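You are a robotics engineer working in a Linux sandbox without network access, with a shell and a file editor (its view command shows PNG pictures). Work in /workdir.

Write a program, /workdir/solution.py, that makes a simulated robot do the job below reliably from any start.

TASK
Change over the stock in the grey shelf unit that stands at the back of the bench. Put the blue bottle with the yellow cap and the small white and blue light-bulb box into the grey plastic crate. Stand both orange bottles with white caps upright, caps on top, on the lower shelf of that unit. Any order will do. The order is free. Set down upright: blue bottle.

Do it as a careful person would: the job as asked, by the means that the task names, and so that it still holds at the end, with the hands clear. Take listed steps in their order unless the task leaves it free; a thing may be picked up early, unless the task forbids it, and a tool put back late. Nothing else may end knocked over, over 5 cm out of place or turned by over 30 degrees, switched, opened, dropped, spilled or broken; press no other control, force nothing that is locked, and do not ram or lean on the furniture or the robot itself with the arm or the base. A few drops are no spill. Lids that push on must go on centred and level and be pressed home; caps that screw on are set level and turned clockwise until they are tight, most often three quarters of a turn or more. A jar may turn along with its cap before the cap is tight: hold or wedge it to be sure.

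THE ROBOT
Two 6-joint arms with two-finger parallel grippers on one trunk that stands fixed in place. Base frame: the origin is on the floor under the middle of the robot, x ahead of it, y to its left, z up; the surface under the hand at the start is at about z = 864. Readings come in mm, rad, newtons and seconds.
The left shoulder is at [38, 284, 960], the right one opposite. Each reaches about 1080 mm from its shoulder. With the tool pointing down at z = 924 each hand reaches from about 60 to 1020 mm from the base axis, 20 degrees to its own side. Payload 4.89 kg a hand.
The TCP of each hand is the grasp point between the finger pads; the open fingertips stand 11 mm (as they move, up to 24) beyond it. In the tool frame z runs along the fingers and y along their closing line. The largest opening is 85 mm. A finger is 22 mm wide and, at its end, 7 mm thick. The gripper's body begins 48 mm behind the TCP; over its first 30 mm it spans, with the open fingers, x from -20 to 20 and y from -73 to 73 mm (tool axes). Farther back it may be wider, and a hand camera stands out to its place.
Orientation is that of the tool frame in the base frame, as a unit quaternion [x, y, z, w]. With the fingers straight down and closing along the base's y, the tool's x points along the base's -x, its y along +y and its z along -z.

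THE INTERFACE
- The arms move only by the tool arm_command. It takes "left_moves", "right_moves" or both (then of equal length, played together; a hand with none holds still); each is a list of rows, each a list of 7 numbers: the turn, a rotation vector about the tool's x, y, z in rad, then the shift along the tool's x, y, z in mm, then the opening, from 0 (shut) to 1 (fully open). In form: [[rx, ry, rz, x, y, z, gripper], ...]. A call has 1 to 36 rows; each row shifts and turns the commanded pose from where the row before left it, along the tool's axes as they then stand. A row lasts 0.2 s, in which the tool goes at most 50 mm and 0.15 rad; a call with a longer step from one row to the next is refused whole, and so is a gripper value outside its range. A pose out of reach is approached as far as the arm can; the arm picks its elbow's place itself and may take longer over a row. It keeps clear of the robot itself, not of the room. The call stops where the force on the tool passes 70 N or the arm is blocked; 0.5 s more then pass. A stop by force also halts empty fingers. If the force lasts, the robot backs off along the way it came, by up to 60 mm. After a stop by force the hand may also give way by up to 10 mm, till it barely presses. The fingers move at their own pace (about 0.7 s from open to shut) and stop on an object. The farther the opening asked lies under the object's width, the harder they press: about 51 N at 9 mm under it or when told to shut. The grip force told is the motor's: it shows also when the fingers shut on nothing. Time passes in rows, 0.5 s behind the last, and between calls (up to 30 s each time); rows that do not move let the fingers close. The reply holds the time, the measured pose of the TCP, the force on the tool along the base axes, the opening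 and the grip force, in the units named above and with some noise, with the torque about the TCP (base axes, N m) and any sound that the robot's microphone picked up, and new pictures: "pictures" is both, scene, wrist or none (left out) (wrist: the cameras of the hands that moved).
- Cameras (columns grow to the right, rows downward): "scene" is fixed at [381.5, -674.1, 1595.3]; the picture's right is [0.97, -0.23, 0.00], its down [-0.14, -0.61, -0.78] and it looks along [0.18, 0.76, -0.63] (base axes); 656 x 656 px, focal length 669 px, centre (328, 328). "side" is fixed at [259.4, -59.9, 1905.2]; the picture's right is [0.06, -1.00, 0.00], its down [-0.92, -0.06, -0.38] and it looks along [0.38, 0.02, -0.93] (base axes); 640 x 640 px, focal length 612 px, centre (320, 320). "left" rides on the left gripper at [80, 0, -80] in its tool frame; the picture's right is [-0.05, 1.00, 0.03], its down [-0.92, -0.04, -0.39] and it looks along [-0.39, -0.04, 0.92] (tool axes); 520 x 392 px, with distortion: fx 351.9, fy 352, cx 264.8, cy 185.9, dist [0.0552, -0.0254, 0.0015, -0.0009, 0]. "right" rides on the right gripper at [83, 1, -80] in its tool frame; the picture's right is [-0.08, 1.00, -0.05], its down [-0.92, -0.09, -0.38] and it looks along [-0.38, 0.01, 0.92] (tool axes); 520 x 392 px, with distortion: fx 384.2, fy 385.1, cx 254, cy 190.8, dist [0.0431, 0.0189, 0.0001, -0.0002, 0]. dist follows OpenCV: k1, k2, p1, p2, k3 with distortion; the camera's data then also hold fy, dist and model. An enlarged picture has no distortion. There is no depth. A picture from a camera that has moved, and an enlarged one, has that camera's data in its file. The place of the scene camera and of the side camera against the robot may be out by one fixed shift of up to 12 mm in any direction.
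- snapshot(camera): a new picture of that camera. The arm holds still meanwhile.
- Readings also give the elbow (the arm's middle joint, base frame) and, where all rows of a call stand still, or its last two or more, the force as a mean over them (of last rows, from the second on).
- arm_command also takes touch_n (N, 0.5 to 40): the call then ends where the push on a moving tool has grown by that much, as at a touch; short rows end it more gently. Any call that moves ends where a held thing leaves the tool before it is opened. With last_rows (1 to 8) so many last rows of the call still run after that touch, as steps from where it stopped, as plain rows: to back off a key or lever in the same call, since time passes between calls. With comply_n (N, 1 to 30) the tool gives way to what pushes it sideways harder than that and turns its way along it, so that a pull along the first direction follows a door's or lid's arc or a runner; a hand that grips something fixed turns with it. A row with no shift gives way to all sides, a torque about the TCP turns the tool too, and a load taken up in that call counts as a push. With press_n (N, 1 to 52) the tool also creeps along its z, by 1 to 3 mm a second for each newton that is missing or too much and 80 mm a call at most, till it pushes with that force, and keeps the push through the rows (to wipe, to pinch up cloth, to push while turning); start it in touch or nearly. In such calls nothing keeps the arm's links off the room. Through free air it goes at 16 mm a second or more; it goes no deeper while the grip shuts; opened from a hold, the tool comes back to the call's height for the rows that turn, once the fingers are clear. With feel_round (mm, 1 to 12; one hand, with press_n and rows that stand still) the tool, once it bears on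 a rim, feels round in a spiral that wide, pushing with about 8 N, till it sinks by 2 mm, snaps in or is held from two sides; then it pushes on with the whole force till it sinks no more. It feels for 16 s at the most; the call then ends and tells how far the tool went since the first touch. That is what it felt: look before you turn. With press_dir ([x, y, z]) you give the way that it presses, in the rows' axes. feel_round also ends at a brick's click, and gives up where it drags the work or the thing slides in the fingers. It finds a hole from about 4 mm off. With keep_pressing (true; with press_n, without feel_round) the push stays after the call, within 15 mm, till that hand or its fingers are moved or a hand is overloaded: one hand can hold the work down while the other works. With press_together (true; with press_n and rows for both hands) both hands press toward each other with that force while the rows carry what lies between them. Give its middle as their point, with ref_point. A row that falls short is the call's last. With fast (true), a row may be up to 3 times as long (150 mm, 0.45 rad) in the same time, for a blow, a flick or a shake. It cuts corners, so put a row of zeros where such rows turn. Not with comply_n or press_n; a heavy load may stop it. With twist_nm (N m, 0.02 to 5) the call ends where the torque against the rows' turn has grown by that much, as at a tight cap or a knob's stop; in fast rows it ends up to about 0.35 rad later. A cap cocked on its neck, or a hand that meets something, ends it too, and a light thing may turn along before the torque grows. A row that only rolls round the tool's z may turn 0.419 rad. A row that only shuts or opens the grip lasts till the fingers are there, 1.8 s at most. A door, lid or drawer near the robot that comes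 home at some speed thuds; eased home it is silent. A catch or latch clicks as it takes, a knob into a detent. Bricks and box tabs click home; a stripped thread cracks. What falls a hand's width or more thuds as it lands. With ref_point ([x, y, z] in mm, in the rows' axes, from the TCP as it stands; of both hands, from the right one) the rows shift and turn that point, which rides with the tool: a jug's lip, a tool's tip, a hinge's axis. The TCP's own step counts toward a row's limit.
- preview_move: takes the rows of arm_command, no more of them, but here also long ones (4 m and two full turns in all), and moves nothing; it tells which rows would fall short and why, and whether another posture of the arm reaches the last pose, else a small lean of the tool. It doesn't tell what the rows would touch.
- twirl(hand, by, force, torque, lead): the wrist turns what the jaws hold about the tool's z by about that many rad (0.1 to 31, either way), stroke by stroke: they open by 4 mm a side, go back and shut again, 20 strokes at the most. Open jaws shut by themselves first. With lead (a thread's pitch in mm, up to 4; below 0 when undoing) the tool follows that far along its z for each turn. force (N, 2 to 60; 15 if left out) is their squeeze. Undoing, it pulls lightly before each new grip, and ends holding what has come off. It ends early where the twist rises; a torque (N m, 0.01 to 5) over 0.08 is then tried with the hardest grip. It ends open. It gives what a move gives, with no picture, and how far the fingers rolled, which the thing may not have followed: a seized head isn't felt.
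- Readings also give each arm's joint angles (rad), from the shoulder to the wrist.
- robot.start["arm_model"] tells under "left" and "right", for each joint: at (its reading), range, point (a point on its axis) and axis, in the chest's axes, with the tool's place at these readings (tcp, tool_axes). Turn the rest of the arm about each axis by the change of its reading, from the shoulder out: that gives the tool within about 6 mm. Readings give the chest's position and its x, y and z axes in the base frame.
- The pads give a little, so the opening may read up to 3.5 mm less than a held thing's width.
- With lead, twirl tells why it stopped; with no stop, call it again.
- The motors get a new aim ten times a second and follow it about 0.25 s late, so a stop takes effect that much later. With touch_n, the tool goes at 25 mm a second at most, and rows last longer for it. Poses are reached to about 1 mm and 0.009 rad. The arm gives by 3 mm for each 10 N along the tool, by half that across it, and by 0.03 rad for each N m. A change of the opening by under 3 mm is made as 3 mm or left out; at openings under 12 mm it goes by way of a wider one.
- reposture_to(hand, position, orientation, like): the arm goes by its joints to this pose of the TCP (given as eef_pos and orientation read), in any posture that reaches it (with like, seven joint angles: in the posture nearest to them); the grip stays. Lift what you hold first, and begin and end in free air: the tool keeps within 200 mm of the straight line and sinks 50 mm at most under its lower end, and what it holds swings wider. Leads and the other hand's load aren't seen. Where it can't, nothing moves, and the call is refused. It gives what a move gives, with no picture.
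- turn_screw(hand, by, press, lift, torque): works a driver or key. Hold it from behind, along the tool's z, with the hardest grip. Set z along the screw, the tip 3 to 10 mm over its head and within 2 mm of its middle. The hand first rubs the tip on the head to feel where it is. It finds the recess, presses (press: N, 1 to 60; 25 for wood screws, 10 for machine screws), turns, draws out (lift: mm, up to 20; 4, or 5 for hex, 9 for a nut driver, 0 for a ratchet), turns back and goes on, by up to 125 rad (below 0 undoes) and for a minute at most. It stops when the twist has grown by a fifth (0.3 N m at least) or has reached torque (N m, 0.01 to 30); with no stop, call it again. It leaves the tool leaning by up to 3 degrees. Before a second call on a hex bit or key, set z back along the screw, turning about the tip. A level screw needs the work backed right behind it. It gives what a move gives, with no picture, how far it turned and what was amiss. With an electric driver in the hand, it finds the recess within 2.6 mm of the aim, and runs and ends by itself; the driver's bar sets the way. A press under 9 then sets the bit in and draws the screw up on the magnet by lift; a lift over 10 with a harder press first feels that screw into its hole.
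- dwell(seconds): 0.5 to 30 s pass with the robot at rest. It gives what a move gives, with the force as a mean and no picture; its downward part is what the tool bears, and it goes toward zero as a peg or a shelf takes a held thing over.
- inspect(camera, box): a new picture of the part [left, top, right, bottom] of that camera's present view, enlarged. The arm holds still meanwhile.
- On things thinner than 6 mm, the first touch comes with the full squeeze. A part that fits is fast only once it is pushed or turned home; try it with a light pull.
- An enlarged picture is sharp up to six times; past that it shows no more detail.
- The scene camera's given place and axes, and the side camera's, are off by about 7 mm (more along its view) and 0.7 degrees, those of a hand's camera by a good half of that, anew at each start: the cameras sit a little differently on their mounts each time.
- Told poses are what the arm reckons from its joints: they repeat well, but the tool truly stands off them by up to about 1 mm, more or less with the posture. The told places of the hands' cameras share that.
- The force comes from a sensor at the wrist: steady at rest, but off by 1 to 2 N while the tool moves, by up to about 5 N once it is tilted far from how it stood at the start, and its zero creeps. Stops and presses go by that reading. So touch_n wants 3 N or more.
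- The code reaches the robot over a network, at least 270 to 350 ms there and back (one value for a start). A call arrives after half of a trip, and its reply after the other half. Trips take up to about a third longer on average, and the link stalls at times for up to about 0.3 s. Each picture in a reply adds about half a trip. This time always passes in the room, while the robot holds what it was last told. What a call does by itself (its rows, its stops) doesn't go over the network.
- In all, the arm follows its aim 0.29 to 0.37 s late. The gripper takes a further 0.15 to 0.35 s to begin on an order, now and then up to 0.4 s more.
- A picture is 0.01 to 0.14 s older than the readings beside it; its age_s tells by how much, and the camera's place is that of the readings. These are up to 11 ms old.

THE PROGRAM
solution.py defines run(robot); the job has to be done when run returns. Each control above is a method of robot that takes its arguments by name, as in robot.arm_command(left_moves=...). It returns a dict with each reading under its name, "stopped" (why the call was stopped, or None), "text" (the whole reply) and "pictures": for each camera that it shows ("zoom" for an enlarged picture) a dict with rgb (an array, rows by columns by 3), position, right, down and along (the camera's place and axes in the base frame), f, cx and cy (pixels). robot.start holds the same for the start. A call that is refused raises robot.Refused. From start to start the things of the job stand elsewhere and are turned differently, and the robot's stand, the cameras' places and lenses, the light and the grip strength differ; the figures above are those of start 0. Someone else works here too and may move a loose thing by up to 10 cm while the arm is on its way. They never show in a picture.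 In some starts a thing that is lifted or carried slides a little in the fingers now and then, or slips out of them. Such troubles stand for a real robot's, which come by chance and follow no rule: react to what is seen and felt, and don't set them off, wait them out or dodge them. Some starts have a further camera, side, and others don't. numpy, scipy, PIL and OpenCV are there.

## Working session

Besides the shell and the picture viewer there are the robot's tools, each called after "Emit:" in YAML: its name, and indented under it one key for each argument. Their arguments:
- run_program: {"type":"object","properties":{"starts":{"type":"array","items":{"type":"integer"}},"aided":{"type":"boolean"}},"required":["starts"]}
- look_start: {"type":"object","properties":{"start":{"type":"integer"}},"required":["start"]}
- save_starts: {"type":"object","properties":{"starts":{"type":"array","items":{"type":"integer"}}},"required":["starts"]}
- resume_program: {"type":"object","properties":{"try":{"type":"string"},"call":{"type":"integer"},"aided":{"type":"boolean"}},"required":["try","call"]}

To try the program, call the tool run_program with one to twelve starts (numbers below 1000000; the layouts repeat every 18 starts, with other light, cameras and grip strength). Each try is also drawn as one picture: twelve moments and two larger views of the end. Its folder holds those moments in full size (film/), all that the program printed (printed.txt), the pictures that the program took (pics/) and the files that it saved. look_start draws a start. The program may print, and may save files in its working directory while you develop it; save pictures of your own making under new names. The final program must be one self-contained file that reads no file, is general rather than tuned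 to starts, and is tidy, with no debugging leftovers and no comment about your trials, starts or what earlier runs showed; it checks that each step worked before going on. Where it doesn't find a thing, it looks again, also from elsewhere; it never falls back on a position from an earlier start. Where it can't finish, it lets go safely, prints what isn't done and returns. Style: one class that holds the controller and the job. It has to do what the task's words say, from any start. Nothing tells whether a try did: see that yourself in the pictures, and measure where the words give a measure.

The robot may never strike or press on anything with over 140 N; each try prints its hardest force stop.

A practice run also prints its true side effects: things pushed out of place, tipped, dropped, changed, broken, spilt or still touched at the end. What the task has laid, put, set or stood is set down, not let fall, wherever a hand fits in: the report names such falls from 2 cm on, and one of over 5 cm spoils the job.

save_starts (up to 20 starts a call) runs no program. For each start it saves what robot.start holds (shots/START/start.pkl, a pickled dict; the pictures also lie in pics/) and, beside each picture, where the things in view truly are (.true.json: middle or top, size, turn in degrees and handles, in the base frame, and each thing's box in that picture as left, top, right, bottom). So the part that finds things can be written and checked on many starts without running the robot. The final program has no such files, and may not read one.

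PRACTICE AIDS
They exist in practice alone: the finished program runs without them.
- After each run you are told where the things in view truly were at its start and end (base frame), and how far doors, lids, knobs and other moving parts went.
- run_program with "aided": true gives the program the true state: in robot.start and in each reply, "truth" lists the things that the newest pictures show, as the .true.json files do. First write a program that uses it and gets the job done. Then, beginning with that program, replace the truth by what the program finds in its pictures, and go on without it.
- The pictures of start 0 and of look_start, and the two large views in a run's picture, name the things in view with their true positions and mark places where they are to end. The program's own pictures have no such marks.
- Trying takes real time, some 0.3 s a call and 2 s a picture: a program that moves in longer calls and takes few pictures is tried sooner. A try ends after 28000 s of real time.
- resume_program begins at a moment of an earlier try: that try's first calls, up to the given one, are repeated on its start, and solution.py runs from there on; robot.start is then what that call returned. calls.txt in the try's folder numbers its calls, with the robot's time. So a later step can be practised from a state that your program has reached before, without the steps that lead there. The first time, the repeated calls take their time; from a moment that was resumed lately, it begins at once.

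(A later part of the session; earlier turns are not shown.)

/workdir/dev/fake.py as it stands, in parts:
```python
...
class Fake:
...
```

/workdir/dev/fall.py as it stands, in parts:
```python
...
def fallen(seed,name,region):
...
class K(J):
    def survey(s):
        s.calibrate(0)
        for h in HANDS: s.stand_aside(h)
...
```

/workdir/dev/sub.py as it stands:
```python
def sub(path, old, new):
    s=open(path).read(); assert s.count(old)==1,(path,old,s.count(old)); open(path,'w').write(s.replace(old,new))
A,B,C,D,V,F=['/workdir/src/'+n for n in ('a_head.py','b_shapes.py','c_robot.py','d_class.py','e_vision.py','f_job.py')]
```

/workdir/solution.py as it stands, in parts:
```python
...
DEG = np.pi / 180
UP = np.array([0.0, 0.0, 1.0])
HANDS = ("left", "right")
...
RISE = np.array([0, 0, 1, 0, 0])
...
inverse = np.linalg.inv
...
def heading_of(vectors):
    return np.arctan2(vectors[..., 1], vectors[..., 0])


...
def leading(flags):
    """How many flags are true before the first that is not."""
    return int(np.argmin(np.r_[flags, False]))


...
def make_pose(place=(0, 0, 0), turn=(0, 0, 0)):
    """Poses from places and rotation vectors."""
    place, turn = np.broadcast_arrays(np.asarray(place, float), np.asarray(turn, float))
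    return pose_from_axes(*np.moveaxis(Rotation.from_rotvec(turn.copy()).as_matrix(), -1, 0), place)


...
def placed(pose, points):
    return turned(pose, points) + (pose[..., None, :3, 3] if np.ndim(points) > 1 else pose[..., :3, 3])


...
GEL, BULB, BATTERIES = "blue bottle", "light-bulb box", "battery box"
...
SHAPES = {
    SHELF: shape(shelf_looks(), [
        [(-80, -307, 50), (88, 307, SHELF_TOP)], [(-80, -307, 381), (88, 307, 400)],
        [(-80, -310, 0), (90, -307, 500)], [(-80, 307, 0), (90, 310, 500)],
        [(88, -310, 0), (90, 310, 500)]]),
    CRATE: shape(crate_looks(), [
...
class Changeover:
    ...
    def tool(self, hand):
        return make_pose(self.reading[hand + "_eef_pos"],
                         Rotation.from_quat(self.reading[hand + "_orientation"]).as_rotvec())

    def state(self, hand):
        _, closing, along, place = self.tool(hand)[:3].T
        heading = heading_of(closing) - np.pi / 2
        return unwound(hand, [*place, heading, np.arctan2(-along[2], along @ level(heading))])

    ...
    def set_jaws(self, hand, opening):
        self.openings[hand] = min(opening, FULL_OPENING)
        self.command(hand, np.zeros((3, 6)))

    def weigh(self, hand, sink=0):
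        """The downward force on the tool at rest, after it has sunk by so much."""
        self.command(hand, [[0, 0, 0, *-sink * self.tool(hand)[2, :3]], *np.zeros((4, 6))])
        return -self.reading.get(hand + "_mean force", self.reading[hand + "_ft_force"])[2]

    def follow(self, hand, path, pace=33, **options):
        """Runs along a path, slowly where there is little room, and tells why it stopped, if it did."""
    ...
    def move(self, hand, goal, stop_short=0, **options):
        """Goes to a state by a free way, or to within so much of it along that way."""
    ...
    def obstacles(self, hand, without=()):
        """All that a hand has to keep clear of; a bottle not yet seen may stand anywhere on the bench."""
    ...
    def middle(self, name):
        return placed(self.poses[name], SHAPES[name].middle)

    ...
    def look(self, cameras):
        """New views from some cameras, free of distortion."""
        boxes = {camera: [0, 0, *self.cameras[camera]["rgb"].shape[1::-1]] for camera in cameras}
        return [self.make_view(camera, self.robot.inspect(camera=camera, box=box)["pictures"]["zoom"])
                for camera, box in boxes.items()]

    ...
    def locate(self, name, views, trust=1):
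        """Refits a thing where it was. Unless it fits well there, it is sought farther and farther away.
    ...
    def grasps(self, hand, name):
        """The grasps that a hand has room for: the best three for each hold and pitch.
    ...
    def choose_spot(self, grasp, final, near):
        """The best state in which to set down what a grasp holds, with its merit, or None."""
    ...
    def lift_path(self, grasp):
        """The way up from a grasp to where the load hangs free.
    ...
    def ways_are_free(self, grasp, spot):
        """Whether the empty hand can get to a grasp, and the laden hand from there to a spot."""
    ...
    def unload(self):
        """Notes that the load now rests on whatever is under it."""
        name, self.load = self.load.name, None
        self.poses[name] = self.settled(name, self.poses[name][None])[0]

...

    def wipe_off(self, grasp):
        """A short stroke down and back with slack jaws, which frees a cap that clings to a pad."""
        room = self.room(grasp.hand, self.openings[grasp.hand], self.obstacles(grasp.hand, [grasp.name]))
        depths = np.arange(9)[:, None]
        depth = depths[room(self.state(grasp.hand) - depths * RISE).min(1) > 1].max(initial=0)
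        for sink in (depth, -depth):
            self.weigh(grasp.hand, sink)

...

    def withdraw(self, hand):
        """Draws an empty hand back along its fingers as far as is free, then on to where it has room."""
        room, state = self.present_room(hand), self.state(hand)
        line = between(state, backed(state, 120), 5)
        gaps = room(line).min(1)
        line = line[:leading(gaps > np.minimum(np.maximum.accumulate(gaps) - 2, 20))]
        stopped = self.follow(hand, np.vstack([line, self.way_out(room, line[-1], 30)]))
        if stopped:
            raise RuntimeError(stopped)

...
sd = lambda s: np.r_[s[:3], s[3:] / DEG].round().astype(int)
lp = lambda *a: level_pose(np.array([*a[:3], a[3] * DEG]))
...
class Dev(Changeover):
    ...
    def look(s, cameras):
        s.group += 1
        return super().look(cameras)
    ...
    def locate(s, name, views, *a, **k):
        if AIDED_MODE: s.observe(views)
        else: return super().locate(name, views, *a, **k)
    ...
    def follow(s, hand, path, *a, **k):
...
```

```bash
cd /workdir; cp old/final_v3.py solution.py; python3 - <<'E'
exec(open('/workdir/dev/sub.py').read())
s=open(F).read()
a=s.index("    def wipe_off");b=s.index("    def withdraw")
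s=s[:a]+'''    def free_depth(self, grasp, most):
        """How far a hand that has just let go is free to sink."""
        room = self.room(grasp.hand, self.openings[grasp.hand], self.obstacles(grasp.hand, [grasp.name]))
        return leading(room(self.state(grasp.hand) - np.arange(1, most + 1)[:, None] * RISE).min(1) > 1)

    def let_go(self):
        """Opens the jaws by degrees. If the thing is then seen against one finger, they centre on it and retry.

        What clings to a pad comes off while a downward stroke presses it on its support."""
        grasp = self.load
        hand, name, width = grasp.hand, grasp.name, self.reading[grasp.hand + "_grip_width"]
        self.unload()
        for _ in range(4):
            self.set_jaws(hand, width + 9)
            if grasp.hold.axis is None:
                for sink in self.free_depth(grasp, 8) * np.array([1, -1]):
                    self.weigh(hand, sink)
            self.set_jaws(hand, grasp.opening)
            self.locate(name, self.look([hand, *self.fixed_cameras]), trust=.3)
            aside = placed(inverse(self.tool(hand)) @ self.poses[name] - grasp.grip, grasp.hold.point * UP)[1]
            if name in self.missing or not 8 < abs(aside) < 30:
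                return
            if name == BULB:
                sinks = np.linspace(0, self.free_depth(grasp, 20), 10)[:, None]
                self.follow(hand, self.state(hand) - sinks * RISE, 2, touch_n=6)
            self.move(hand, self.state(hand) + np.r_[aside * self.tool(hand)[:3, 1], 0, 0], touch_n=10)

'''+s[b:]
open(F,'w').write(s)
E
cat > dev/why.py <<'E'
"""why.py thing region seed: the grasps on a fallen thing and what speaks against each"""
import sys;sys.path.insert(0,'/workdir/dev')
from fall import *
name=[k for k in SHAPES if k.startswith(sys.argv[1])][0];n=int(sys.argv[3])
F=Fake(n%18);j=F.job=K(F);j.P=fallen(n,name,sys.argv[2])
if n==5054: j.P[name]=lp(452,199,898,152)@make_pose(turn=(-np.pi/2,0,0))@make_pose((0,0,-113))
j.survey();print('axis',round(heading_of(j.poses[name][:3,2])/DEG),j.middle(name))
for h in HANDS:
  seen=set()
  for g in j.grasps(h,name):
    key=(g.hold.point[2],*sd(g.state)[3:])
    if key in seen: continue
    seen.add(key);sp=[j.choose_spot(g,f,g.state) for f in(True,False)];L=j.lift_path(g);S=j.obstacles(h,[name])
    print(h[0],*key,round(g.merit),[s and (*sd(s.state)[3:].tolist(),round(s.merit),j.ways_are_free(g,s)) for s in sp],round(j.room(h,g.hold.width,S)(L).min()),round(j.room(h,g.hold.width,S,g)(L[-1:]).min()))
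E
python3 dev/why.py second crate 5054
```

```text
axis -118 [451.1 197.2 898. ]
l 110 -118 75 -24 [None, None] 4 9
l 110 62 98 -29 [None, None] 6 10
l 110 62 106 -22 [None, None] 8 10
r 110 -118 75 -23 [None, None] 4 9
r 110 62 98 -29 [None, None] 6 10
r 110 62 106 -22 [None, None] 8 10
```

```bash
cd /workdir && ls && ls src old dev && wc -l src/*.py && cmp solution.py old/final_v3.py && diff -r src old/src_v3
```

```text
dev
old
pics
runs
shots
solution.py
src
start0
dev:
all.sh
base.py
build.sh
cal.pkl
cal0.py
cal1.py
calib_truth.py
check.py
fake.py
fall.py
grasps.py
hist.py
ik0.py
logs.py
mc.py
mk_surveys.py
mont.py
off.py
par.sh
prev.py
probe.sh
rect.py
res2.sh
resid.py
resume.py
see.py
show.py
stats.py
sub.py
surveys
t_cal.py
t_first.py
t_obs.py
t_rel.py
t_shelf.py
tr.py
tri.py
v0.py
why.py
wrap.py

old:
a_head.py
b_shapes.py
final_v1.py
final_v2.py
final_v3.py
src_v1
src_v2
src_v3

src:
a_head.py
b_shapes.py
c_robot.py
d_class.py
e_vision.py
f_job.py
g_tail.py
  167 src/a_head.py
  165 src/b_shapes.py
  112 src/c_robot.py
  249 src/d_class.py
  314 src/e_vision.py
  368 src/f_job.py
    2 src/g_tail.py
 1377 total
diff -r src/a_head.py old/src_v3/a_head.py
24d23
< APPROACH = (130, 90, 50, 0)  # distances from a grasp at which the hand stops to look
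diff -r src/f_job.py old/src_v3/f_job.py
187c187
<         """Closes in on a thing, feeling its way and looking afresh at each step, then grips and lifts it."""
---
>         """Closes in on a thing, looking afresh at each step, then grips and lifts it."""
189c189
<         for distance in APPROACH:
---
>         for distance in (130, 50, 0):
198c198
<             self.move(hand, station, **({} if distance == APPROACH[0] else {"touch_n": 10}))
---
>             self.move(hand, station, **({} if distance else {"touch_n": 10}))
247,248c247,248
<     def free_depth(self, grasp, most):
<         """How far a hand that has just let go is free to sink."""
---
>     def wipe_off(self, grasp):
>         """A short stroke down and back with slack jaws, which frees a cap that clings to a pad."""
250c250,253
<         return leading(room(self.state(grasp.hand) - np.arange(1, most + 1)[:, None] * RISE).min(1) > 1)
---
>         depths = np.arange(9)[:, None]
>         depth = depths[room(self.state(grasp.hand) - depths * RISE).min(1) > 1].max(initial=0)
>         for sink in (depth, -depth):
>             self.weigh(grasp.hand, sink)
253,255c256
<         """Opens the jaws by degrees. If the thing is then seen against one finger, they centre on it and retry.
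< 
<         What clings to a pad comes off while a downward stroke presses it on its support."""
---
>         """Opens the jaws by degrees. If the thing is then seen against one finger, they centre on it and retry."""
259c260
<         for _ in range(4):
---
>         for _ in range(3):
262,263c263
<                 for sink in self.free_depth(grasp, 8) * np.array([1, -1]):
<                     self.weigh(hand, sink)
---
>                 self.wipe_off(grasp)
269,271d268
<             if name == BULB:
<                 sinks = np.linspace(0, self.free_depth(grasp, 20), 10)[:, None]
<                 self.follow(hand, self.state(hand) - sinks * RISE, 2, touch_n=6)
```

```bash
cd /workdir && sed -n 1,420p src/f_job.py
```

```text
    # ---- Choosing grasps and places ----

    def upright(self, name):
        return self.poses[name][2, 2] > np.cos(10 * DEG)

    def done(self, name):
        if name in self.missing or CRATE not in self.poses:
            return False
        if name in CLEANERS:
            x, y, z = placed(inverse(self.poses[SHELF]), self.poses[name][:3, 3])
            return self.upright(name) and abs(x) < 55 and abs(y) < 285 and abs(z - SHELF_TOP) < 15
        x, y, z = placed(inverse(self.poses[CRATE]), self.middle(name))
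        return (name == BULB or self.upright(name)) and abs(x) < 140 and abs(y) < 110 and z < 130

    def to_do(self):
        """What is not yet in place, in the order of work: the crate is cleared first and the shelf filled last."""
        lying = [name for name in CLEANERS if name in self.poses and not self.upright(name)]
        return [name for name in dict.fromkeys([*lying, BULB, GEL, *CLEANERS]) if not self.done(name)]

    def ways_to_hold(self, hand, name, hold, turn):
        """The states in which the jaws are centred on a hold, turned so far from square to it."""
        pose = self.poses[name]
        if hold.axis is None and self.upright(name):
            headings = np.arange(24) * 15 * DEG
        elif hold.axis is None:
            headings = heading_of(pose[:3, 2]) + np.array([0, np.pi])
        elif abs(pose[2, hold.axis]) < .3:
            headings = heading_of(pose[:3, hold.axis]) + np.array([.5, -.5]) * np.pi + turn
        else:
            headings = []
        pitches = np.array([0, 8, 16, 30, 38, 45, 60, 75, 90, 98, 106]) * DEG
        return unwound(hand, backed(grid(*placed(pose, hold.point)[:, None], headings, pitches), PAD_MIDDLE))

    def grasps(self, hand, name):
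        """The grasps that a hand has room for: the best three for each hold and pitch.

        In a tight place the hand may come a little to one side, and take the box at a slant."""
        others, itself = self.obstacles(hand, [name]), solids_of(self.poses[name], SHAPES[name].blocks)
        skews = grid((0, 8, -8), np.array([0, 14, -14, 24, -24] if name == BULB else [0]) * DEG)
        for hold in SHAPES[name].holds:
            centred = np.vstack([self.ways_to_hold(hand, name, hold, turn) for _, turn in skews])
            asides, turns = np.repeat(skews, len(centred) // len(skews), 0).T
            states = centred + np.pad(asides[:, None] * level(centred[:, 3] + np.pi / 2), ((0, 0), (0, 2)))
            opening = min(hold.width + 30, FULL_OPENING)
            fits = self.room(hand, opening, itself)(states).min(1) > 1.5
            centred, states, asides, turns = (part[fits] for part in (centred, states, asides, turns))
            room = self.room(hand, opening, others)
            stages = states, states + (HOVER + 5) * RISE, backed(states, 40)
            gaps = np.array([room(stage).min(1) for stage in stages])
            free = gaps[:2].min(0) > 2
            merits = hold.merit - abs(asides) / 8 - 65 * turns ** 2
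            merits += np.average(comfort(gaps), 0, (3, 2, 1)) + gaps.sum(0) / 500
            for pitch in np.unique(states[free, 4]):
                alike = np.flatnonzero(free & (states[:, 4] == pitch))
                for best in alike[np.argsort(-merits[alike])[:3]]:
                    yield SimpleNamespace(name=name, hand=hand, hold=hold, opening=opening, merit=merits[best],
                                          state=states[best], centred=centred[best], turn=turns[best],
                                          grip=inverse(tool_pose(centred[best])) @ self.poses[name])

    def places_for(self, name, final):
        """Points where a thing could stand and their merits: where it belongs, or on the bench meanwhile."""
        if not final:
            points = grid(np.arange(-540, -180, 45), np.arange(-600, 250, 45), [0])
            return placed(self.poses[SHELF], points), -25 - norm(points - (-400, -100, 0)) / 100
        if name in CLEANERS:
            points = grid((-25, -5), np.arange(-240, 241, 20), [SHELF_TOP])
            return placed(self.poses[SHELF], points), points[:, 0] / 40
        points = grid(np.arange(-100, 101, 25), np.arange(-70, 71, 35), [CRATE_FLOOR])
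        return placed(self.poses[CRATE], points), (abs(points[:, 0]) - 100) / 50

    def choose_spot(self, grasp, final, near):
        """The best state in which to set down what a grasp holds, with its merit, or None."""
        hand, name = grasp.hand, grasp.name
        ups = np.vstack([grasp.grip[:3, :3].T, -grasp.grip[:3, :3].T]) if name == BULB else grasp.grip[None, :3, 2]
        up = ups[np.argmax(ups @ tool_pose(near)[2, :3])]
        lean = 18 * DEG if name == BULB else 0  # from this the box falls back on its foot
        pitch = np.clip(near[4], pitch_for(up) - lean, pitch_for(up) + lean)
        points, merits = self.places_for(name, final)
        for other, pose in self.poses.items():
            if other != name and not (final and other in (SHELF, CRATE)):
                distance = distance_to(solids_of(pose, SHAPES[other].blocks), points + 30 * UP)
                merits -= np.maximum(160 - distance, 0) / (6 if other in self.to_do() else 25)
        turns = grid([0], [0], [0], np.arange(24) * 15 * DEG, [pitch])
        corners = placed(tool_pose(turns) @ grasp.grip, SHAPES[name].corners)
        turns[:, :3] = -np.c_[corners[..., :2].mean(1), corners[..., 2].min(1)]
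        states = unwound(hand, (np.pad(points, ((0, 0), (0, 2)))[:, None] + turns).reshape(-1, 5))
        merits = np.repeat(merits, len(turns)) - apart(states, near) / 200 + (apart(states, near) < 12)
        reachable = arm_at(hand, states).spare > 10
        states, merits = states[reachable], merits[reachable]

        solids = self.obstacles(hand, [name])
        centres, radii = placed(grasp.grip, SHAPES[name].balls[:, :3]), SHAPES[name].balls[:, 3]
        raised = centres + up * np.maximum(0, 30 - (centres @ up - radii + turns[0, 2]))[:, None]
        gaps = (distance_to(solids, placed(tool_pose(states), raised)) - radii).min(1)
        room = self.room(hand, grasp.opening, solids)
        for height in (0, HOVER + 5):
            open_still = gaps > 4
            gaps[open_still] = np.minimum(gaps[open_still], room(states[open_still] + height * RISE).min(1))
        if not np.any(gaps > 4):
            return None
        merits = np.where(gaps > 4, merits + comfort(gaps), -np.inf)
        return SimpleNamespace(state=states[merits.argmax()], merit=merits.max())

    def lift_path(self, grasp):
        """The way up from a grasp to where the load hangs free.

        A lying bottle is first raised about its foot, which bears half its weight; if the hand is
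        close to a wall, the foot rises a little too."""
        path, highest = grasp.state[None], HOVER + 1
        axis = self.poses[grasp.name][:3, 2]
        solids = self.obstacles(grasp.hand, [grasp.name])
        if grasp.hold.axis is None:
            highest += 250 * (1 - axis[2])
        if grasp.hold.axis is None and axis[2] < .3:
            room = self.room(grasp.hand, grasp.hold.width, solids)
            closing = level(grasp.state[3] + np.pi / 2)
            steps = np.arange(41)[:, None]
            angles = steps * 1.5 * DEG * np.sign(np.cross(axis, UP) @ closing)
            heel = self.poses[grasp.name][:3, 3] - 20 * UP
            places = placed(make_pose(heel, angles * closing), grasp.state[:3] - heel)
            for rise in (steps / 5, np.minimum(5 * steps, 20), np.minimum(9 * steps, 36)):
                arc = np.c_[places + rise * UP, grasp.state[3:] + angles * (0, 1)]
                arc = arc[:leading(room(arc).min(1) > np.minimum(steps[:, 0], 20))]
                if len(arc) > len(path) + 5:
                    path = arc
        ends = path[-1] + grid((0, -4, 4), (0, -4, 4), np.arange(HOVER, highest, 6), [0], [0])
        gaps = self.room(grasp.hand, grasp.hold.width, solids, grasp)(ends).min(1)
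        return np.vstack([path, between(path[-1], ends[np.minimum(gaps, HOVER - 2).argmax()], 3)])

    def ways_are_free(self, grasp, spot):
        """Whether the empty hand can get to a grasp, and the laden hand from there to a spot."""
        hand, lift = grasp.hand, self.lift_path(grasp)
        solids = self.obstacles(hand, [grasp.name])
        empty = self.room(hand, grasp.opening, self.obstacles(hand))
        shut, laden = (self.room(hand, grasp.hold.width, solids, load) for load in (None, grasp))
        return (shut(lift).min() > -2 and laden(lift[-1:]).min() > -10
                and self.route(empty, self.state(hand), grasp.state) is not None
                and self.route(laden, lift[-1], spot.state + HOVER * RISE) is not None)

    def plan(self, name):
        """The best grasp on a thing, judged with the set-down that follows it, or None."""
        grasps = sorted((grasp for hand in HANDS for grasp in self.grasps(hand, name)), key=lambda g: -g.merit)
        for final in (True, False):
            options = list(islice(((grasp, spot) for grasp in grasps
                                   if (spot := self.choose_spot(grasp, final, grasp.state))), 24))
            for grasp, spot in sorted(options, key=lambda pair: -pair[0].merit - pair[1].merit)[:4]:
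                if self.ways_are_free(grasp, spot):
                    grasp.merit += spot.merit
                    return grasp
        return None

    def next_grasp(self):
        """The first thing to do that is easy; failing that the easiest, or else a neighbour that is in the way."""
        waiting = [name for name in self.to_do() if name not in self.missing]
        neighbours = [name for name in STOCK if self.done(name)
                      and any(norm(self.middle(name) - self.middle(other)) < 170 for other in waiting)]
        for names in (waiting, neighbours):
            plans = []
            for grasp in filter(None, map(self.plan, names)):
                if grasp.merit > -22:
                    return grasp
                plans.append(grasp)
            if plans:
                return max(plans, key=lambda grasp: grasp.merit)
        return None

    # ---- Picking and placing ----

    def check_grip(self):
        """Makes sure that the load is in the hand. Slack jaws are tightened before it is given up for lost."""
        hand, name = self.load.hand, self.load.name
        for _ in range(4):
            width, force = self.reading[hand + "_grip_width"], self.reading[hand + "_grip_force"]
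            if width > self.load.hold.width / 4 and force > 2:
                return
            self.set_jaws(hand, max(self.openings[hand] - 3.3, 0))
        self.unload()
        self.missing.add(name)
        raise RuntimeError(f"the {name} is not in the hand")

    def unload(self):
        """Notes that the load now rests on whatever is under it."""
        name, self.load = self.load.name, None
        self.poses[name] = self.settled(name, self.poses[name][None])[0]

    def pick(self, grasp):
        """Closes in on a thing, feeling its way and looking afresh at each step, then grips and lifts it."""
        hand, name = grasp.hand, grasp.name
        for distance in APPROACH:
            station = backed(grasp.state, distance)
            room = self.room(hand, grasp.opening, self.obstacles(hand, [name]))(station[None]).min()
            if distance and room < distance / 8:
                continue
            if room < -2:
                raise RuntimeError(f"there is no room to take the {name}")
            if self.openings[hand] != grasp.opening:
                self.set_jaws(hand, grasp.opening)
            self.move(hand, station, **({} if distance == APPROACH[0] else {"touch_n": 10}))
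            self.observe(self.look([hand, *self.fixed_cameras]))
            shifts = self.ways_to_hold(hand, name, grasp.hold, grasp.turn) - grasp.centred
            sizes = norm(shifts * (1, 1, 1, 70, 250))
            if name in self.missing or sizes.min(initial=np.inf) > 10:
                raise RuntimeError(f"the {name} is not where it was")
            shift = shifts[sizes.argmin()]
            grasp.state, grasp.centred = grasp.state + shift, grasp.centred + shift
        self.move(hand, grasp.state, touch_n=10)
        for opening in (grasp.hold.width + 6, grasp.hold.squeeze):
            self.set_jaws(hand, opening)
        grasp.grip = inverse(tool_pose(grasp.centred)) @ self.poses[name]
        path = self.lift_path(grasp)
        self.load = grasp
        self.check_grip()
        self.follow(hand, path, 8)
        self.check_grip()

    def carry(self, final):
        """Brings the load to just over a free spot, seeing on the way how it sits in the hand."""
        hand = self.load.hand
        target = self.state(hand)
        for _ in range(8):
            self.check_grip()
            self.observe(self.look(self.cameras))
            spot = self.choose_spot(self.load, final, target)
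            if spot is None:
                raise RuntimeError(f"there is no place for the {self.load.name} as it is held")
            target = spot.state
            to_go = apart(self.state(hand), target + HOVER * RISE)
            if to_go < 12:
                return
            self.move(hand, target + HOVER * RISE, stop_short=170 if to_go > 260 else 0)
        raise RuntimeError(f"the {self.load.name} does not come to rest in the hand")

    def set_down(self, depth=HOVER + 20):
        """Lowers the load until its support takes the weight."""
        hand = self.load.hand
        lowest = self.state(hand) - depth * RISE
        hanging = self.weigh(hand)
        for _ in range(4):
            touched = self.follow(hand, np.linspace(self.state(hand), lowest, 10), 1.5, touch_n=3)
            self.check_grip()
            if not touched:
                break
            if any(hanging - self.weigh(hand, sink=1) > 2 for _ in range(3)):
                return
        raise RuntimeError(f"the {self.load.name} met no support")

    def free_depth(self, grasp, most):
        """How far a hand that has just let go is free to sink."""
        room = self.room(grasp.hand, self.openings[grasp.hand], self.obstacles(grasp.hand, [grasp.name]))
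        return leading(room(self.state(grasp.hand) - np.arange(1, most + 1)[:, None] * RISE).min(1) > 1)

    def let_go(self):
        """Opens the jaws by degrees. If the thing is then seen against one finger, they centre on it and retry.

        What clings to a pad comes off while a downward stroke presses it on its support."""
        grasp = self.load
        hand, name, width = grasp.hand, grasp.name, self.reading[grasp.hand + "_grip_width"]
        self.unload()
        for _ in range(4):
            self.set_jaws(hand, width + 9)
            if grasp.hold.axis is None:
                for sink in self.free_depth(grasp, 8) * np.array([1, -1]):
                    self.weigh(hand, sink)
            self.set_jaws(hand, grasp.opening)
            self.locate(name, self.look([hand, *self.fixed_cameras]), trust=.3)
            aside = placed(inverse(self.tool(hand)) @ self.poses[name] - grasp.grip, grasp.hold.point * UP)[1]
            if name in self.missing or not 8 < abs(aside) < 30:
                return
            if name == BULB:
                sinks = np.linspace(0, self.free_depth(grasp, 20), 10)[:, None]
                self.follow(hand, self.state(hand) - sinks * RISE, 2, touch_n=6)
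            self.move(hand, self.state(hand) + np.r_[aside * self.tool(hand)[:3, 1], 0, 0], touch_n=10)

    def withdraw(self, hand):
        """Draws an empty hand back along its fingers as far as is free, then on to where it has room."""
        room, state = self.present_room(hand), self.state(hand)
        line = between(state, backed(state, 120), 5)
        gaps = room(line).min(1)
        line = line[:leading(gaps > np.minimum(np.maximum.accumulate(gaps) - 2, 20))]
        stopped = self.follow(hand, np.vstack([line, self.way_out(room, line[-1], 30)]))
        if stopped:
            raise RuntimeError(stopped)

    # ---- The job ----

    def look_round(self, hand, sights):
        """Views from a hand of each (point, turn from the arm's line to it, pitch, distance)."""
        views = []
        for target, turn, pitch, distance in sights:
            heading = heading_of(target - arm_at(hand, self.state(hand)).corners[0]) + turn * DEG
            state = self.viewpoint(hand, target, heading, pitch * DEG, distance)
            if state is not None and self.attempt(self.move, hand, state):
                views += self.look([hand])
        self.stand_aside(hand)
        return views

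    def tour(self):
        """Views from both hands of the shelf and of the bench before it."""
        sights = [((-450, -430, 80), 0, 90, 550), ((-380, 0, 60), -40, 90, 480), ((-380, 0, 60), 40, 105, 480),
                  ((0, -130, 150), 0, 45, 500), ((0, 130, 150), 0, 45, 500)]
        sights = [(placed(self.poses[SHELF], np.array(point)), *view) for point, *view in sights]
        return [view for hand in HANDS for view in self.look_round(hand, sights)]

    def survey(self):
        """Finds the shelf unit and everything round it, and learns how the cameras really sit."""
        for hand in HANDS:
            self.stand_aside(hand)
        views = self.look(self.cameras)
        self.locate(SHELF, views, trust=0)
        for turn, hand in product((-30, 60), HANDS):
            if SHELF in self.missing and self.attempt(self.move, hand, self.state(hand) + (0, 0, 0, turn * DEG, 0)):
                views += self.look([hand])
                self.locate(SHELF, views, trust=0)
        if SHELF in self.missing:
            raise RuntimeError("the shelf unit is nowhere to be seen")
        views += self.tour() + self.look(self.fixed_cameras)
        self.calibrate(views)
        self.attempt(self.take_stock)
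        if CRATE in self.missing:
            raise RuntimeError("the crate is nowhere to be seen")

    def take_stock(self):
        """Looks at everything, and looks for what is missing: first where it last was, then everywhere."""
        views = self.look(self.cameras)
        self.observe(views)
        for name in (*STOCK, CRATE):
            if name in self.missing and name in self.poses:
                place = self.middle(name)
                views += self.look_round(HANDS[int(place[1] < 0)], [(place, -30, 45, 450), (place, 30, 75, 450)])
                self.observe(views)
        if self.missing - {BATTERIES}:
            self.observe(self.tour() + self.look(self.fixed_cameras))

    def transfer(self, grasp):
        """Takes a thing to its place; failing that, to a free spot on the bench, or else straight down."""
        self.attempt(self.pick, grasp)
        landed = any(self.load and self.attempt(self.carry, final) and self.attempt(self.set_down)
                     for final in (True, True, False))
        if self.load and not landed:
            self.attempt(self.set_down, 400)
        if self.load:
            self.let_go()
        self.withdraw(grasp.hand)
        if landed:
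            self.observe(self.look([grasp.hand, *self.fixed_cameras]))

    def attempt(self, step, *arguments):
        """Runs a step and tells whether it worked."""
        try:
            step(*arguments)
        except (RuntimeError, self.robot.Refused) as trouble:
            print(f"{step.__name__}: {trouble}")
            return False
        return True

    def run(self):
        patience = 18 if self.attempt(self.survey) else 0
        while patience > 0 and self.to_do():
            grasp = self.next_grasp()
            patience -= 1 if grasp else 5
            if grasp:
                if not self.attempt(self.transfer, grasp):
                    self.attempt(self.withdraw, grasp.hand)
                self.attempt(self.stand_aside, grasp.hand)
            self.attempt(self.take_stock)
        print("Not done: " + ", ".join(self.to_do()) if self.to_do() else "The stock is changed over.")
```

```bash
cd /workdir && cat src/a_head.py src/b_shapes.py
```

```text
"""Change over the stock of a shelf unit with a two-armed robot.

Things are found by fitting their shapes to the pictures, arm moves are planned round
them, and every pick and set-down is checked by sight and by feel.

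Lengths are in mm, angles in rad, forces in N. A pose is a 4 x 4 matrix; a thing's own
origin is the middle of its foot. The jaws always close along a level line, so the state
of a hand is (x, y, z, heading, pitch), with the pitch measured down from level.
"""
from itertools import islice, product
from types import SimpleNamespace

import cv2
import numpy as np
from scipy.ndimage import maximum_filter1d
from scipy.spatial.transform import Rotation

DEG = np.pi / 180
UP = np.array([0.0, 0.0, 1.0])
HANDS = ("left", "right")
FULL_OPENING = 85
PAD_MIDDLE = 5  # how far the middle of the pads lies beyond the TCP
HOVER = 12  # height of a load over its support just after a lift and before a set-down
APPROACH = (130, 90, 50, 0)  # distances from a grasp at which the hand stops to look
RISE = np.array([0, 0, 1, 0, 0])
STATE_MM = np.array([1, 1, 1, 250, 250])  # what each part of a state counts as a length
SHELF_TOP = 70
CRATE_FLOOR = 12

# Colours of surfaces, and for each the mix of red, green and blue that falls at its outline.
ORANGE, BLUE, YELLOW, WHITE, GREY, DARK, LABEL = range(7)
CONTRAST = np.float32([[1, -.5, -.5], [-1, 0, 1], [1, 0, -1], [.2, .4, .4], [.2, .4, .4]])
REVERSED = np.float32([0, 0, 0, .3, 1, 0])  # how much an outline counts where that mix rises instead
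# Rounds of a search: points rated on the shape, tries made of each pose, poses kept, share of the slack.
SEARCH_ROUNDS = ((24, 1, 3000, 1), (70, 1, 500, 1), (70, 8, 150, 1), (150, 8, 50, .8), (300, 12, 15, .6),
                 (1000, 16, 5, .45), (1000, 40, 3, .33), (1000, 60, 1, .25))


# ---- Geometry ----

inverse = np.linalg.inv


def norm(vectors):
    return np.linalg.norm(vectors, axis=-1)


def dot(first, second):
    return np.einsum("...i,...i->...", first, second)


def unit(vectors):
    return vectors / (norm(vectors)[..., None] + 1e-9)


def level(heading):
    return np.stack([np.cos(heading), np.sin(heading), np.zeros_like(heading)], -1)


def heading_of(vectors):
    return np.arctan2(vectors[..., 1], vectors[..., 0])


def grid(*axes):
    """Every combination of the given values, one to a row."""
    return np.stack(np.meshgrid(*axes, indexing="ij"), -1).reshape(-1, len(axes)).astype(float)


def leading(flags):
    """How many flags are true before the first that is not."""
    return int(np.argmin(np.r_[flags, False]))


def pose_from_axes(x, y, z, place):
    pose = np.zeros(np.shape(place)[:-1] + (4, 4))
    pose[..., :3, :] = np.stack([x, y, z, place], -1)
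    pose[..., 3, 3] = 1
    return pose


def make_pose(place=(0, 0, 0), turn=(0, 0, 0)):
    """Poses from places and rotation vectors."""
    place, turn = np.broadcast_arrays(np.asarray(place, float), np.asarray(turn, float))
    return pose_from_axes(*np.moveaxis(Rotation.from_rotvec(turn.copy()).as_matrix(), -1, 0), place)


def level_pose(rows):
    """Poses from rows of (x, y, z, yaw)."""
    return make_pose(rows[..., :3], rows[..., 3:] * UP)


def turned(pose, vectors):
    return vectors @ np.swapaxes(pose[..., :3, :3], -1, -2)


def placed(pose, points):
    return turned(pose, points) + (pose[..., None, :3, 3] if np.ndim(points) > 1 else pose[..., :3, 3])


def turn_of(pose):
    return Rotation.from_matrix(pose[..., :3, :3]).as_rotvec()


def along_line(start, end, step):
    """Points from start to end, both included, at most a step apart."""
    return np.linspace(start, end, int(np.ceil(norm(np.subtract(end, start)) / step)) + 1)


def solids_of(pose, blocks):
    """Blocks (lowest corner, highest corner) as solids: (way into its frame, half size, padding)."""
    return [(make_pose(-(low + high) / 2) @ inverse(pose), (high - low) / 2, 0)
            for low, high in np.array(blocks, float)]


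def rod_solid(start, end, radius):
    way = unit(end - start)
    across = unit(np.cross(way, [1, 2, 3]))
    pose = pose_from_axes(way, across, np.cross(way, across), (start + end) / 2)
    return inverse(pose), np.array([norm(end - start) / 2, 0, 0]), radius


def distance_to(solids, points):
    """How far each point is from the nearest solid; below zero if it is inside."""
    columns = np.ones((4, points.size // 3), np.float32)
    columns[:3] = points.reshape(-1, 3).T
    nearest = np.full(columns.shape[1], 1e3, np.float32)
    for into, half, padding in solids:
        beyond = abs(np.float32(into[:3]) @ columns) - np.float32(half[:, None])
        outside, inside = np.maximum(beyond, 0), np.minimum(beyond.max(0), 0)
        nearest = np.minimum(nearest, np.sqrt(np.einsum("ij,ij->j", outside, outside)) + inside - padding)
    return nearest.reshape(points.shape[:-1])


def first_hit(solids, origins, rays):
    """After how many of its own lengths each ray meets a solid."""
    nearest = np.full(len(rays), np.inf)
    for into, half, padding in solids:
        slope = 1 / (into[:3, :3] @ rays.T + 1e-9)
        middle = -placed(into, np.atleast_2d(origins)).T * slope
        spread = (half[:, None] + padding) * abs(slope)
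        enter, leave = (middle - spread).max(0, initial=0), (middle + spread).min(0)
        nearest = np.where(enter < leave, np.minimum(nearest, enter), nearest)
    return nearest


def colour_matches(rgb):
    """For each pixel and each colour, how well the two agree, from -1 to 1; common colours tell little."""
    hue, saturation, value = cv2.split(cv2.cvtColor(rgb, cv2.COLOR_RGB2HSV))
    orange, blue, yellow = (np.minimum((width - abs((hue - middle + 180) % 360 - 180)) / 4, (saturation - .42) / .1)
                            for middle, width in ((10, 21), (220, 18), (45, 18)))
    grey = (.4 - saturation) / .1
    white, dark = np.minimum(grey, [(value - 60) / 30, (135 - value) / 30])
    matches = np.dstack([orange, blue, yellow, white, grey, dark, -orange])
    return np.float16(matches.clip(-1, np.float32([1, 1, 1, 0, 0, 0, 0])))


def edge_distances(rgb):
    """For each of eight directions and each pixel, the distance to the nearest edge that faces that way."""
    light = cv2.GaussianBlur(np.log(rgb + 40), (0, 0), .8)
    across, down = (np.int16(1000 * cv2.Sobel(light, -1, *order)) for order in ((1, 0), (0, 1)))
    faintest = max(3.3 * float(np.percentile(np.hypot(across, down).max(2), 35)), 80)
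    edges = cv2.Canny(across, down, faintest, 2 * faintest, L2gradient=True) > 0
    doubled = np.angle(((across + 1j * np.float32(down)) ** 2).sum(2))
    masks = [np.uint8(~edges | (np.cos(doubled - way * np.pi / 4) < .85)) for way in range(8)]
    return np.float16([cv2.distanceTransform(mask, cv2.DIST_L2, 3).clip(0, 999) for mask in masks])


# ---- Shapes of the things ----

def outline_rows(first, second, first_normal, second_normal, colour, one_sided=False):
    """Rows of two neighbouring surface points with their normals, a colour and a flag.

    An outline runs between the two wherever only one of them faces the camera; on a
    one-sided row that has to be the first."""
    parts = np.broadcast_arrays(first, second, first_normal, second_normal)
    marks = [np.broadcast_to(mark, parts[0].shape[:-1])[..., None] for mark in (colour, one_sided)]
    return np.concatenate([*parts, *marks], -1).reshape(-1, 14).astype(np.float32)


def creases(lines, step):
    """Outline rows for straight edges that show from every side."""
    rows = []
    for start, end in lines:
        points = along_line(start, end, step)[1:-1]
        way = unit(np.subtract(end, start))
        one = unit(np.cross(way, [1, 2, 3]))
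        other = np.cross(way, one)
        rows += [outline_rows(points, points, one, other, GREY),
                 outline_rows(points, points, other, -one, GREY)]
    return np.vstack(rows)


def cuboid(low, high, colour, step):
    """Outline rows and surface rows (point, normal times area, colour) of a block."""
    middle, half = np.add(low, high) / 2, np.diag(np.subtract(high, low) / 2)
    outline, surface = [], []
    for axis, sign in product(range(3), (1, -1)):
        out, across, way = sign * half[axis], half[axis - 1], half[axis - 2]
        for side in (across, -across):
            points = middle + out + side + along_line(-way, way, step)[1:-1]
            outline += [outline_rows(points, points, unit(out), unit(side), colour),
                        outline_rows(points[::2], points[::2], unit(out), -unit(side), GREY, one_sided=True)]
        area = norm(across) * norm(way) / 4
        surface += [[*middle + out + a * across + b * way, *unit(out) * area, colour]
                    for a, b in product((-.8, -.27, .27, .8), repeat=2)]
    return np.vstack(outline), np.array(surface, np.float32)


def bottle(sections, label):
    """Outline and surface rows of a bottle.

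    Sections are (z, half width, half thickness, squareness, colour); the label on both
    flat faces is (lowest z, highest z)."""
    sections = np.array(sections, float)
    rings = [np.linspace(a, b, int(norm(b[:2] - a[:2]) // 8) + 1, endpoint=False)
             for a, b in zip(sections, sections[1:])]
    colour = np.concatenate([[ring[0, 4]] * len(ring) for ring in rings])
    z, wide, thick, power = np.vstack(rings).T[:4, :, None]
    angle = np.arange(40) * np.pi / 20
    cos, sin = np.cos(angle), np.sin(angle)
    radius = (abs(cos) ** power + abs(sin) ** power) ** (-1 / power)
    points = np.stack([wide * radius * cos, thick * radius * sin, z + 0 * cos], -1)
    around = (np.roll(points, -1, 1) - np.roll(points, 1, 1)) / 2
    rises = unit(np.diff(points, axis=0))
    normals = unit(np.cross(around, np.vstack([rises[:1], rises]) + np.vstack([rises, rises[-1:]])))
    areas = norm(np.cross(around, np.gradient(points, axis=0)))[..., None]
    broad = abs(radius * cos) < .84
    labelled = broad & (z >= label[0]) & (z <= label[1])
    edging = np.where(labelled, GREY, colour[:, None])
    outline = [outline_rows(points, np.roll(points, 1, 1), normals, np.roll(normals, 1, 1), edging),
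               outline_rows(points[:-1], points[1:], normals[:-1], normals[1:], edging[:-1])[::2]]
    for height, inward in zip(label, (UP, -UP)):
        hem = broad & (z == height)
        outline.append(outline_rows(points[hem], points[hem], inward + 2 * normals[hem],
                                    inward - 2 * normals[hem], colour[0], one_sided=True))
    surface = np.dstack([points, normals * areas, np.where(labelled, LABEL, colour[:, None])])
    return np.vstack(outline), np.float32(surface.reshape(-1, 7)[::3])


def shelf_looks():
    lines = [((-80, -307, z), (-80, 307, z)) for z in (50.5, 68, 381, 400)]
    lines += [((88, -307, z), (88, 307, z)) for z in (69, 400, 500)]
    ends = []  # they alone fix the unit along its length, so their points lie closer
    for y in (-308.5, 308.5):
        lines.append(((90, y, SHELF_TOP), (90, y, 500)))
        ends += [((-80, y, 0), (-80, y, 500)), ((-80, y, 500), (90, y, 500)), ((-80, y, 68), (88, y, 68))]
    return np.vstack([creases(lines, 28), creases(ends, 13)]), cuboid((-80, -310, 52), (90, 310, 430), DARK, 25)[1]


def crate_looks():
    lines = [((x, -125, 110), (x, 125, 110)) for x in (-155, 155)]
    lines += [((-155, y, 110), (155, y, 110)) for y in (-125, 125)]
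    rim, surface = cuboid((-164, -134, 96), (164, 134, 109), GREY, 16)
    return np.vstack([creases(lines, 16), rim]), surface[:0]


def balls_in(low, high, rounding):
    """Balls (x, y, z, radius) that fill a block: large ones inside, small ones along its edges."""
    balls = []
    for radius, faces in (((high - low).min() / 2, 0), (rounding, 2)):
        first, last = low + radius, high - radius
        centres = grid(*[along_line([a], [b], 28)[:, 0] for a, b in zip(first, last)])
        centres = centres[(np.isclose(centres, first) | np.isclose(centres, last)).sum(1) >= faces]
        balls += [[*centre, radius + 1] for centre in centres]
    return balls


def shape(looks, blocks, holds=(), rounding=15):
    """All that is known of a kind of thing, in its own frame.

    A hold is (point, axis that the jaws close along or None if it is round, width, opening
    to ask for, merit)."""
    blocks = np.array(blocks, float)
    outline, surface = map(np.random.default_rng(0).permutation, looks)
    return SimpleNamespace(
        outline=outline, surface=surface, blocks=blocks, middle=UP * blocks[-1, 1] / 2,
        spine=np.outer((.2, .5, .8), UP * blocks[-1, 1]),
        corners=np.vstack([grid(*block.T) for block in blocks]),
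        balls=np.vstack([balls_in(*block, rounding) for block in blocks]) if holds else None,
        holds=[SimpleNamespace(point=np.array(point), axis=axis, width=width, squeeze=squeeze, merit=merit)
               for point, axis, width, squeeze, merit in holds])


# The unit's x points into it. Its frame also carries the bench and the room that the arms
# keep out of: the wall, the racks to the left and the equipment on the bench to the right.
SHELF, CRATE = "shelf unit", "crate"
CLEANERS = ("first orange bottle", "second orange bottle")
GEL, BULB, BATTERIES = "blue bottle", "light-bulb box", "battery box"
STOCK = (*CLEANERS, GEL, BULB)
BENCH = [[(-680, -1300, -60), (200, 350, 0)]]
KEEP_OUT = [[(90, -2000, 0), (300, 2000, 1500)], [(-340, 500, -500), (90, 2000, 1500)],
            [(-240, -1300, 0), (90, -390, 130)], [(-200, -1300, 0), (90, -390, 300)],
            [(-680, -1300, 0), (90, -715, 70)]]
# What the arms keep out of, in the base frame, until the unit is found.
UNEXPLORED = [[(320, -2000, 0), (2000, 2000, 1110)], [(450, 580, 0), (2000, 2000, 2500)]]
CLEANER_SHAPE = shape(
    bottle([(0, 30, 12, 2.8, ORANGE), (0, 39, 19, 2.8, ORANGE), (4, 43, 22.5, 2.8, ORANGE),
            (35, 43, 22.3, 2.8, ORANGE), (100, 39.3, 20.5, 2.8, ORANGE), (145, 41, 21.8, 2.8, ORANGE),
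            (158.5, 40.5, 21.8, 2.8, ORANGE), (177, 38.3, 21.5, 2.8, ORANGE), (185, 34, 20.3, 2.5, ORANGE),
            (192, 22, 17, 2.2, ORANGE), (195, 15, 15, 2, ORANGE), (200, 15, 15, 2, ORANGE),
            (200, 18.7, 18.7, 2, GREY), (229.5, 18.6, 18.6, 2, GREY), (230.5, 17, 17, 2, GREY),
            (230.5, 0, 0, 2, GREY)], (35, 158.5)),
    [[(-43, -22.5, 0), (43, 22.5, 55)], [(-40, -21, 55), (40, 21, 176)],
     [(-34, -19, 152), (34, 19, 189)], [(-18, -18, 189), (18, 18, 230)]],
    [((0, 0, 215), None, 37, 0, 0), ((0, 0, 150), 1, 42, 0, 0), ((0, 0, 110), 0, 76, 0, -8)])
SHAPES = {
    SHELF: shape(shelf_looks(), [
        [(-80, -307, 50), (88, 307, SHELF_TOP)], [(-80, -307, 381), (88, 307, 400)],
        [(-80, -310, 0), (90, -307, 500)], [(-80, 307, 0), (90, 310, 500)],
        [(88, -310, 0), (90, 310, 500)]]),
    CRATE: shape(crate_looks(), [
        [(-160, -130, 0), (160, 130, CRATE_FLOOR)],
        [(-165, -135, 0), (-155, 135, 110)], [(155, -135, 0), (165, 135, 110)],
        [(-165, -135, 0), (165, -125, 110)], [(-165, 125, 0), (165, 135, 110)]]),
    CLEANERS[0]: CLEANER_SHAPE,
    CLEANERS[1]: CLEANER_SHAPE,
    GEL: shape(
        bottle([(0, 28, 12, 2.6, BLUE), (0, 35, 18, 2.6, BLUE), (5, 40, 23, 2.6, BLUE),
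                (16, 40, 23, 2.6, BLUE), (108, 40.5, 23, 2.6, BLUE), (116, 39, 22.4, 2.6, BLUE),
                (150, 23, 16.5, 2.2, BLUE), (170, 12, 12, 2, BLUE), (175, 11.5, 11.5, 2, BLUE),
                (175, 15, 15, 2, YELLOW), (191.5, 15, 15, 2, YELLOW), (192.5, 14, 14, 2, YELLOW),
                (192.5, 0, 0, 2, YELLOW)], (16, 116)),
        [[(-40, -22.5, 0), (40, 22.5, 122)], [(-30, -19, 122), (30, 19, 148)],
         [(-15, -15, 148), (15, 15, 215)]],
        [((0, 0, 184), None, 30, 0, 0), ((0, 0, 102), 1, 45, 0, 0), ((0, 0, 95), 0, 79, 0, -8)]),
    BULB: shape(cuboid((-30, -30, 0), (30, 30, 115), WHITE, 10), [[(-30, -30, 0), (30, 30, 115)]],
                [((off * axis, off * (1 - axis), z), axis, 60, 54.5, -abs(off) / 4)
                 for off, z, axis in product((0, -22, 22), (30, 58, 85), (0, 1))], rounding=6),
    BATTERIES: shape(cuboid((-47, -26, 0), (47, 26, 40), ORANGE, 10), [[(-48, -26, 0), (48, 26, 40)]]),
}
```

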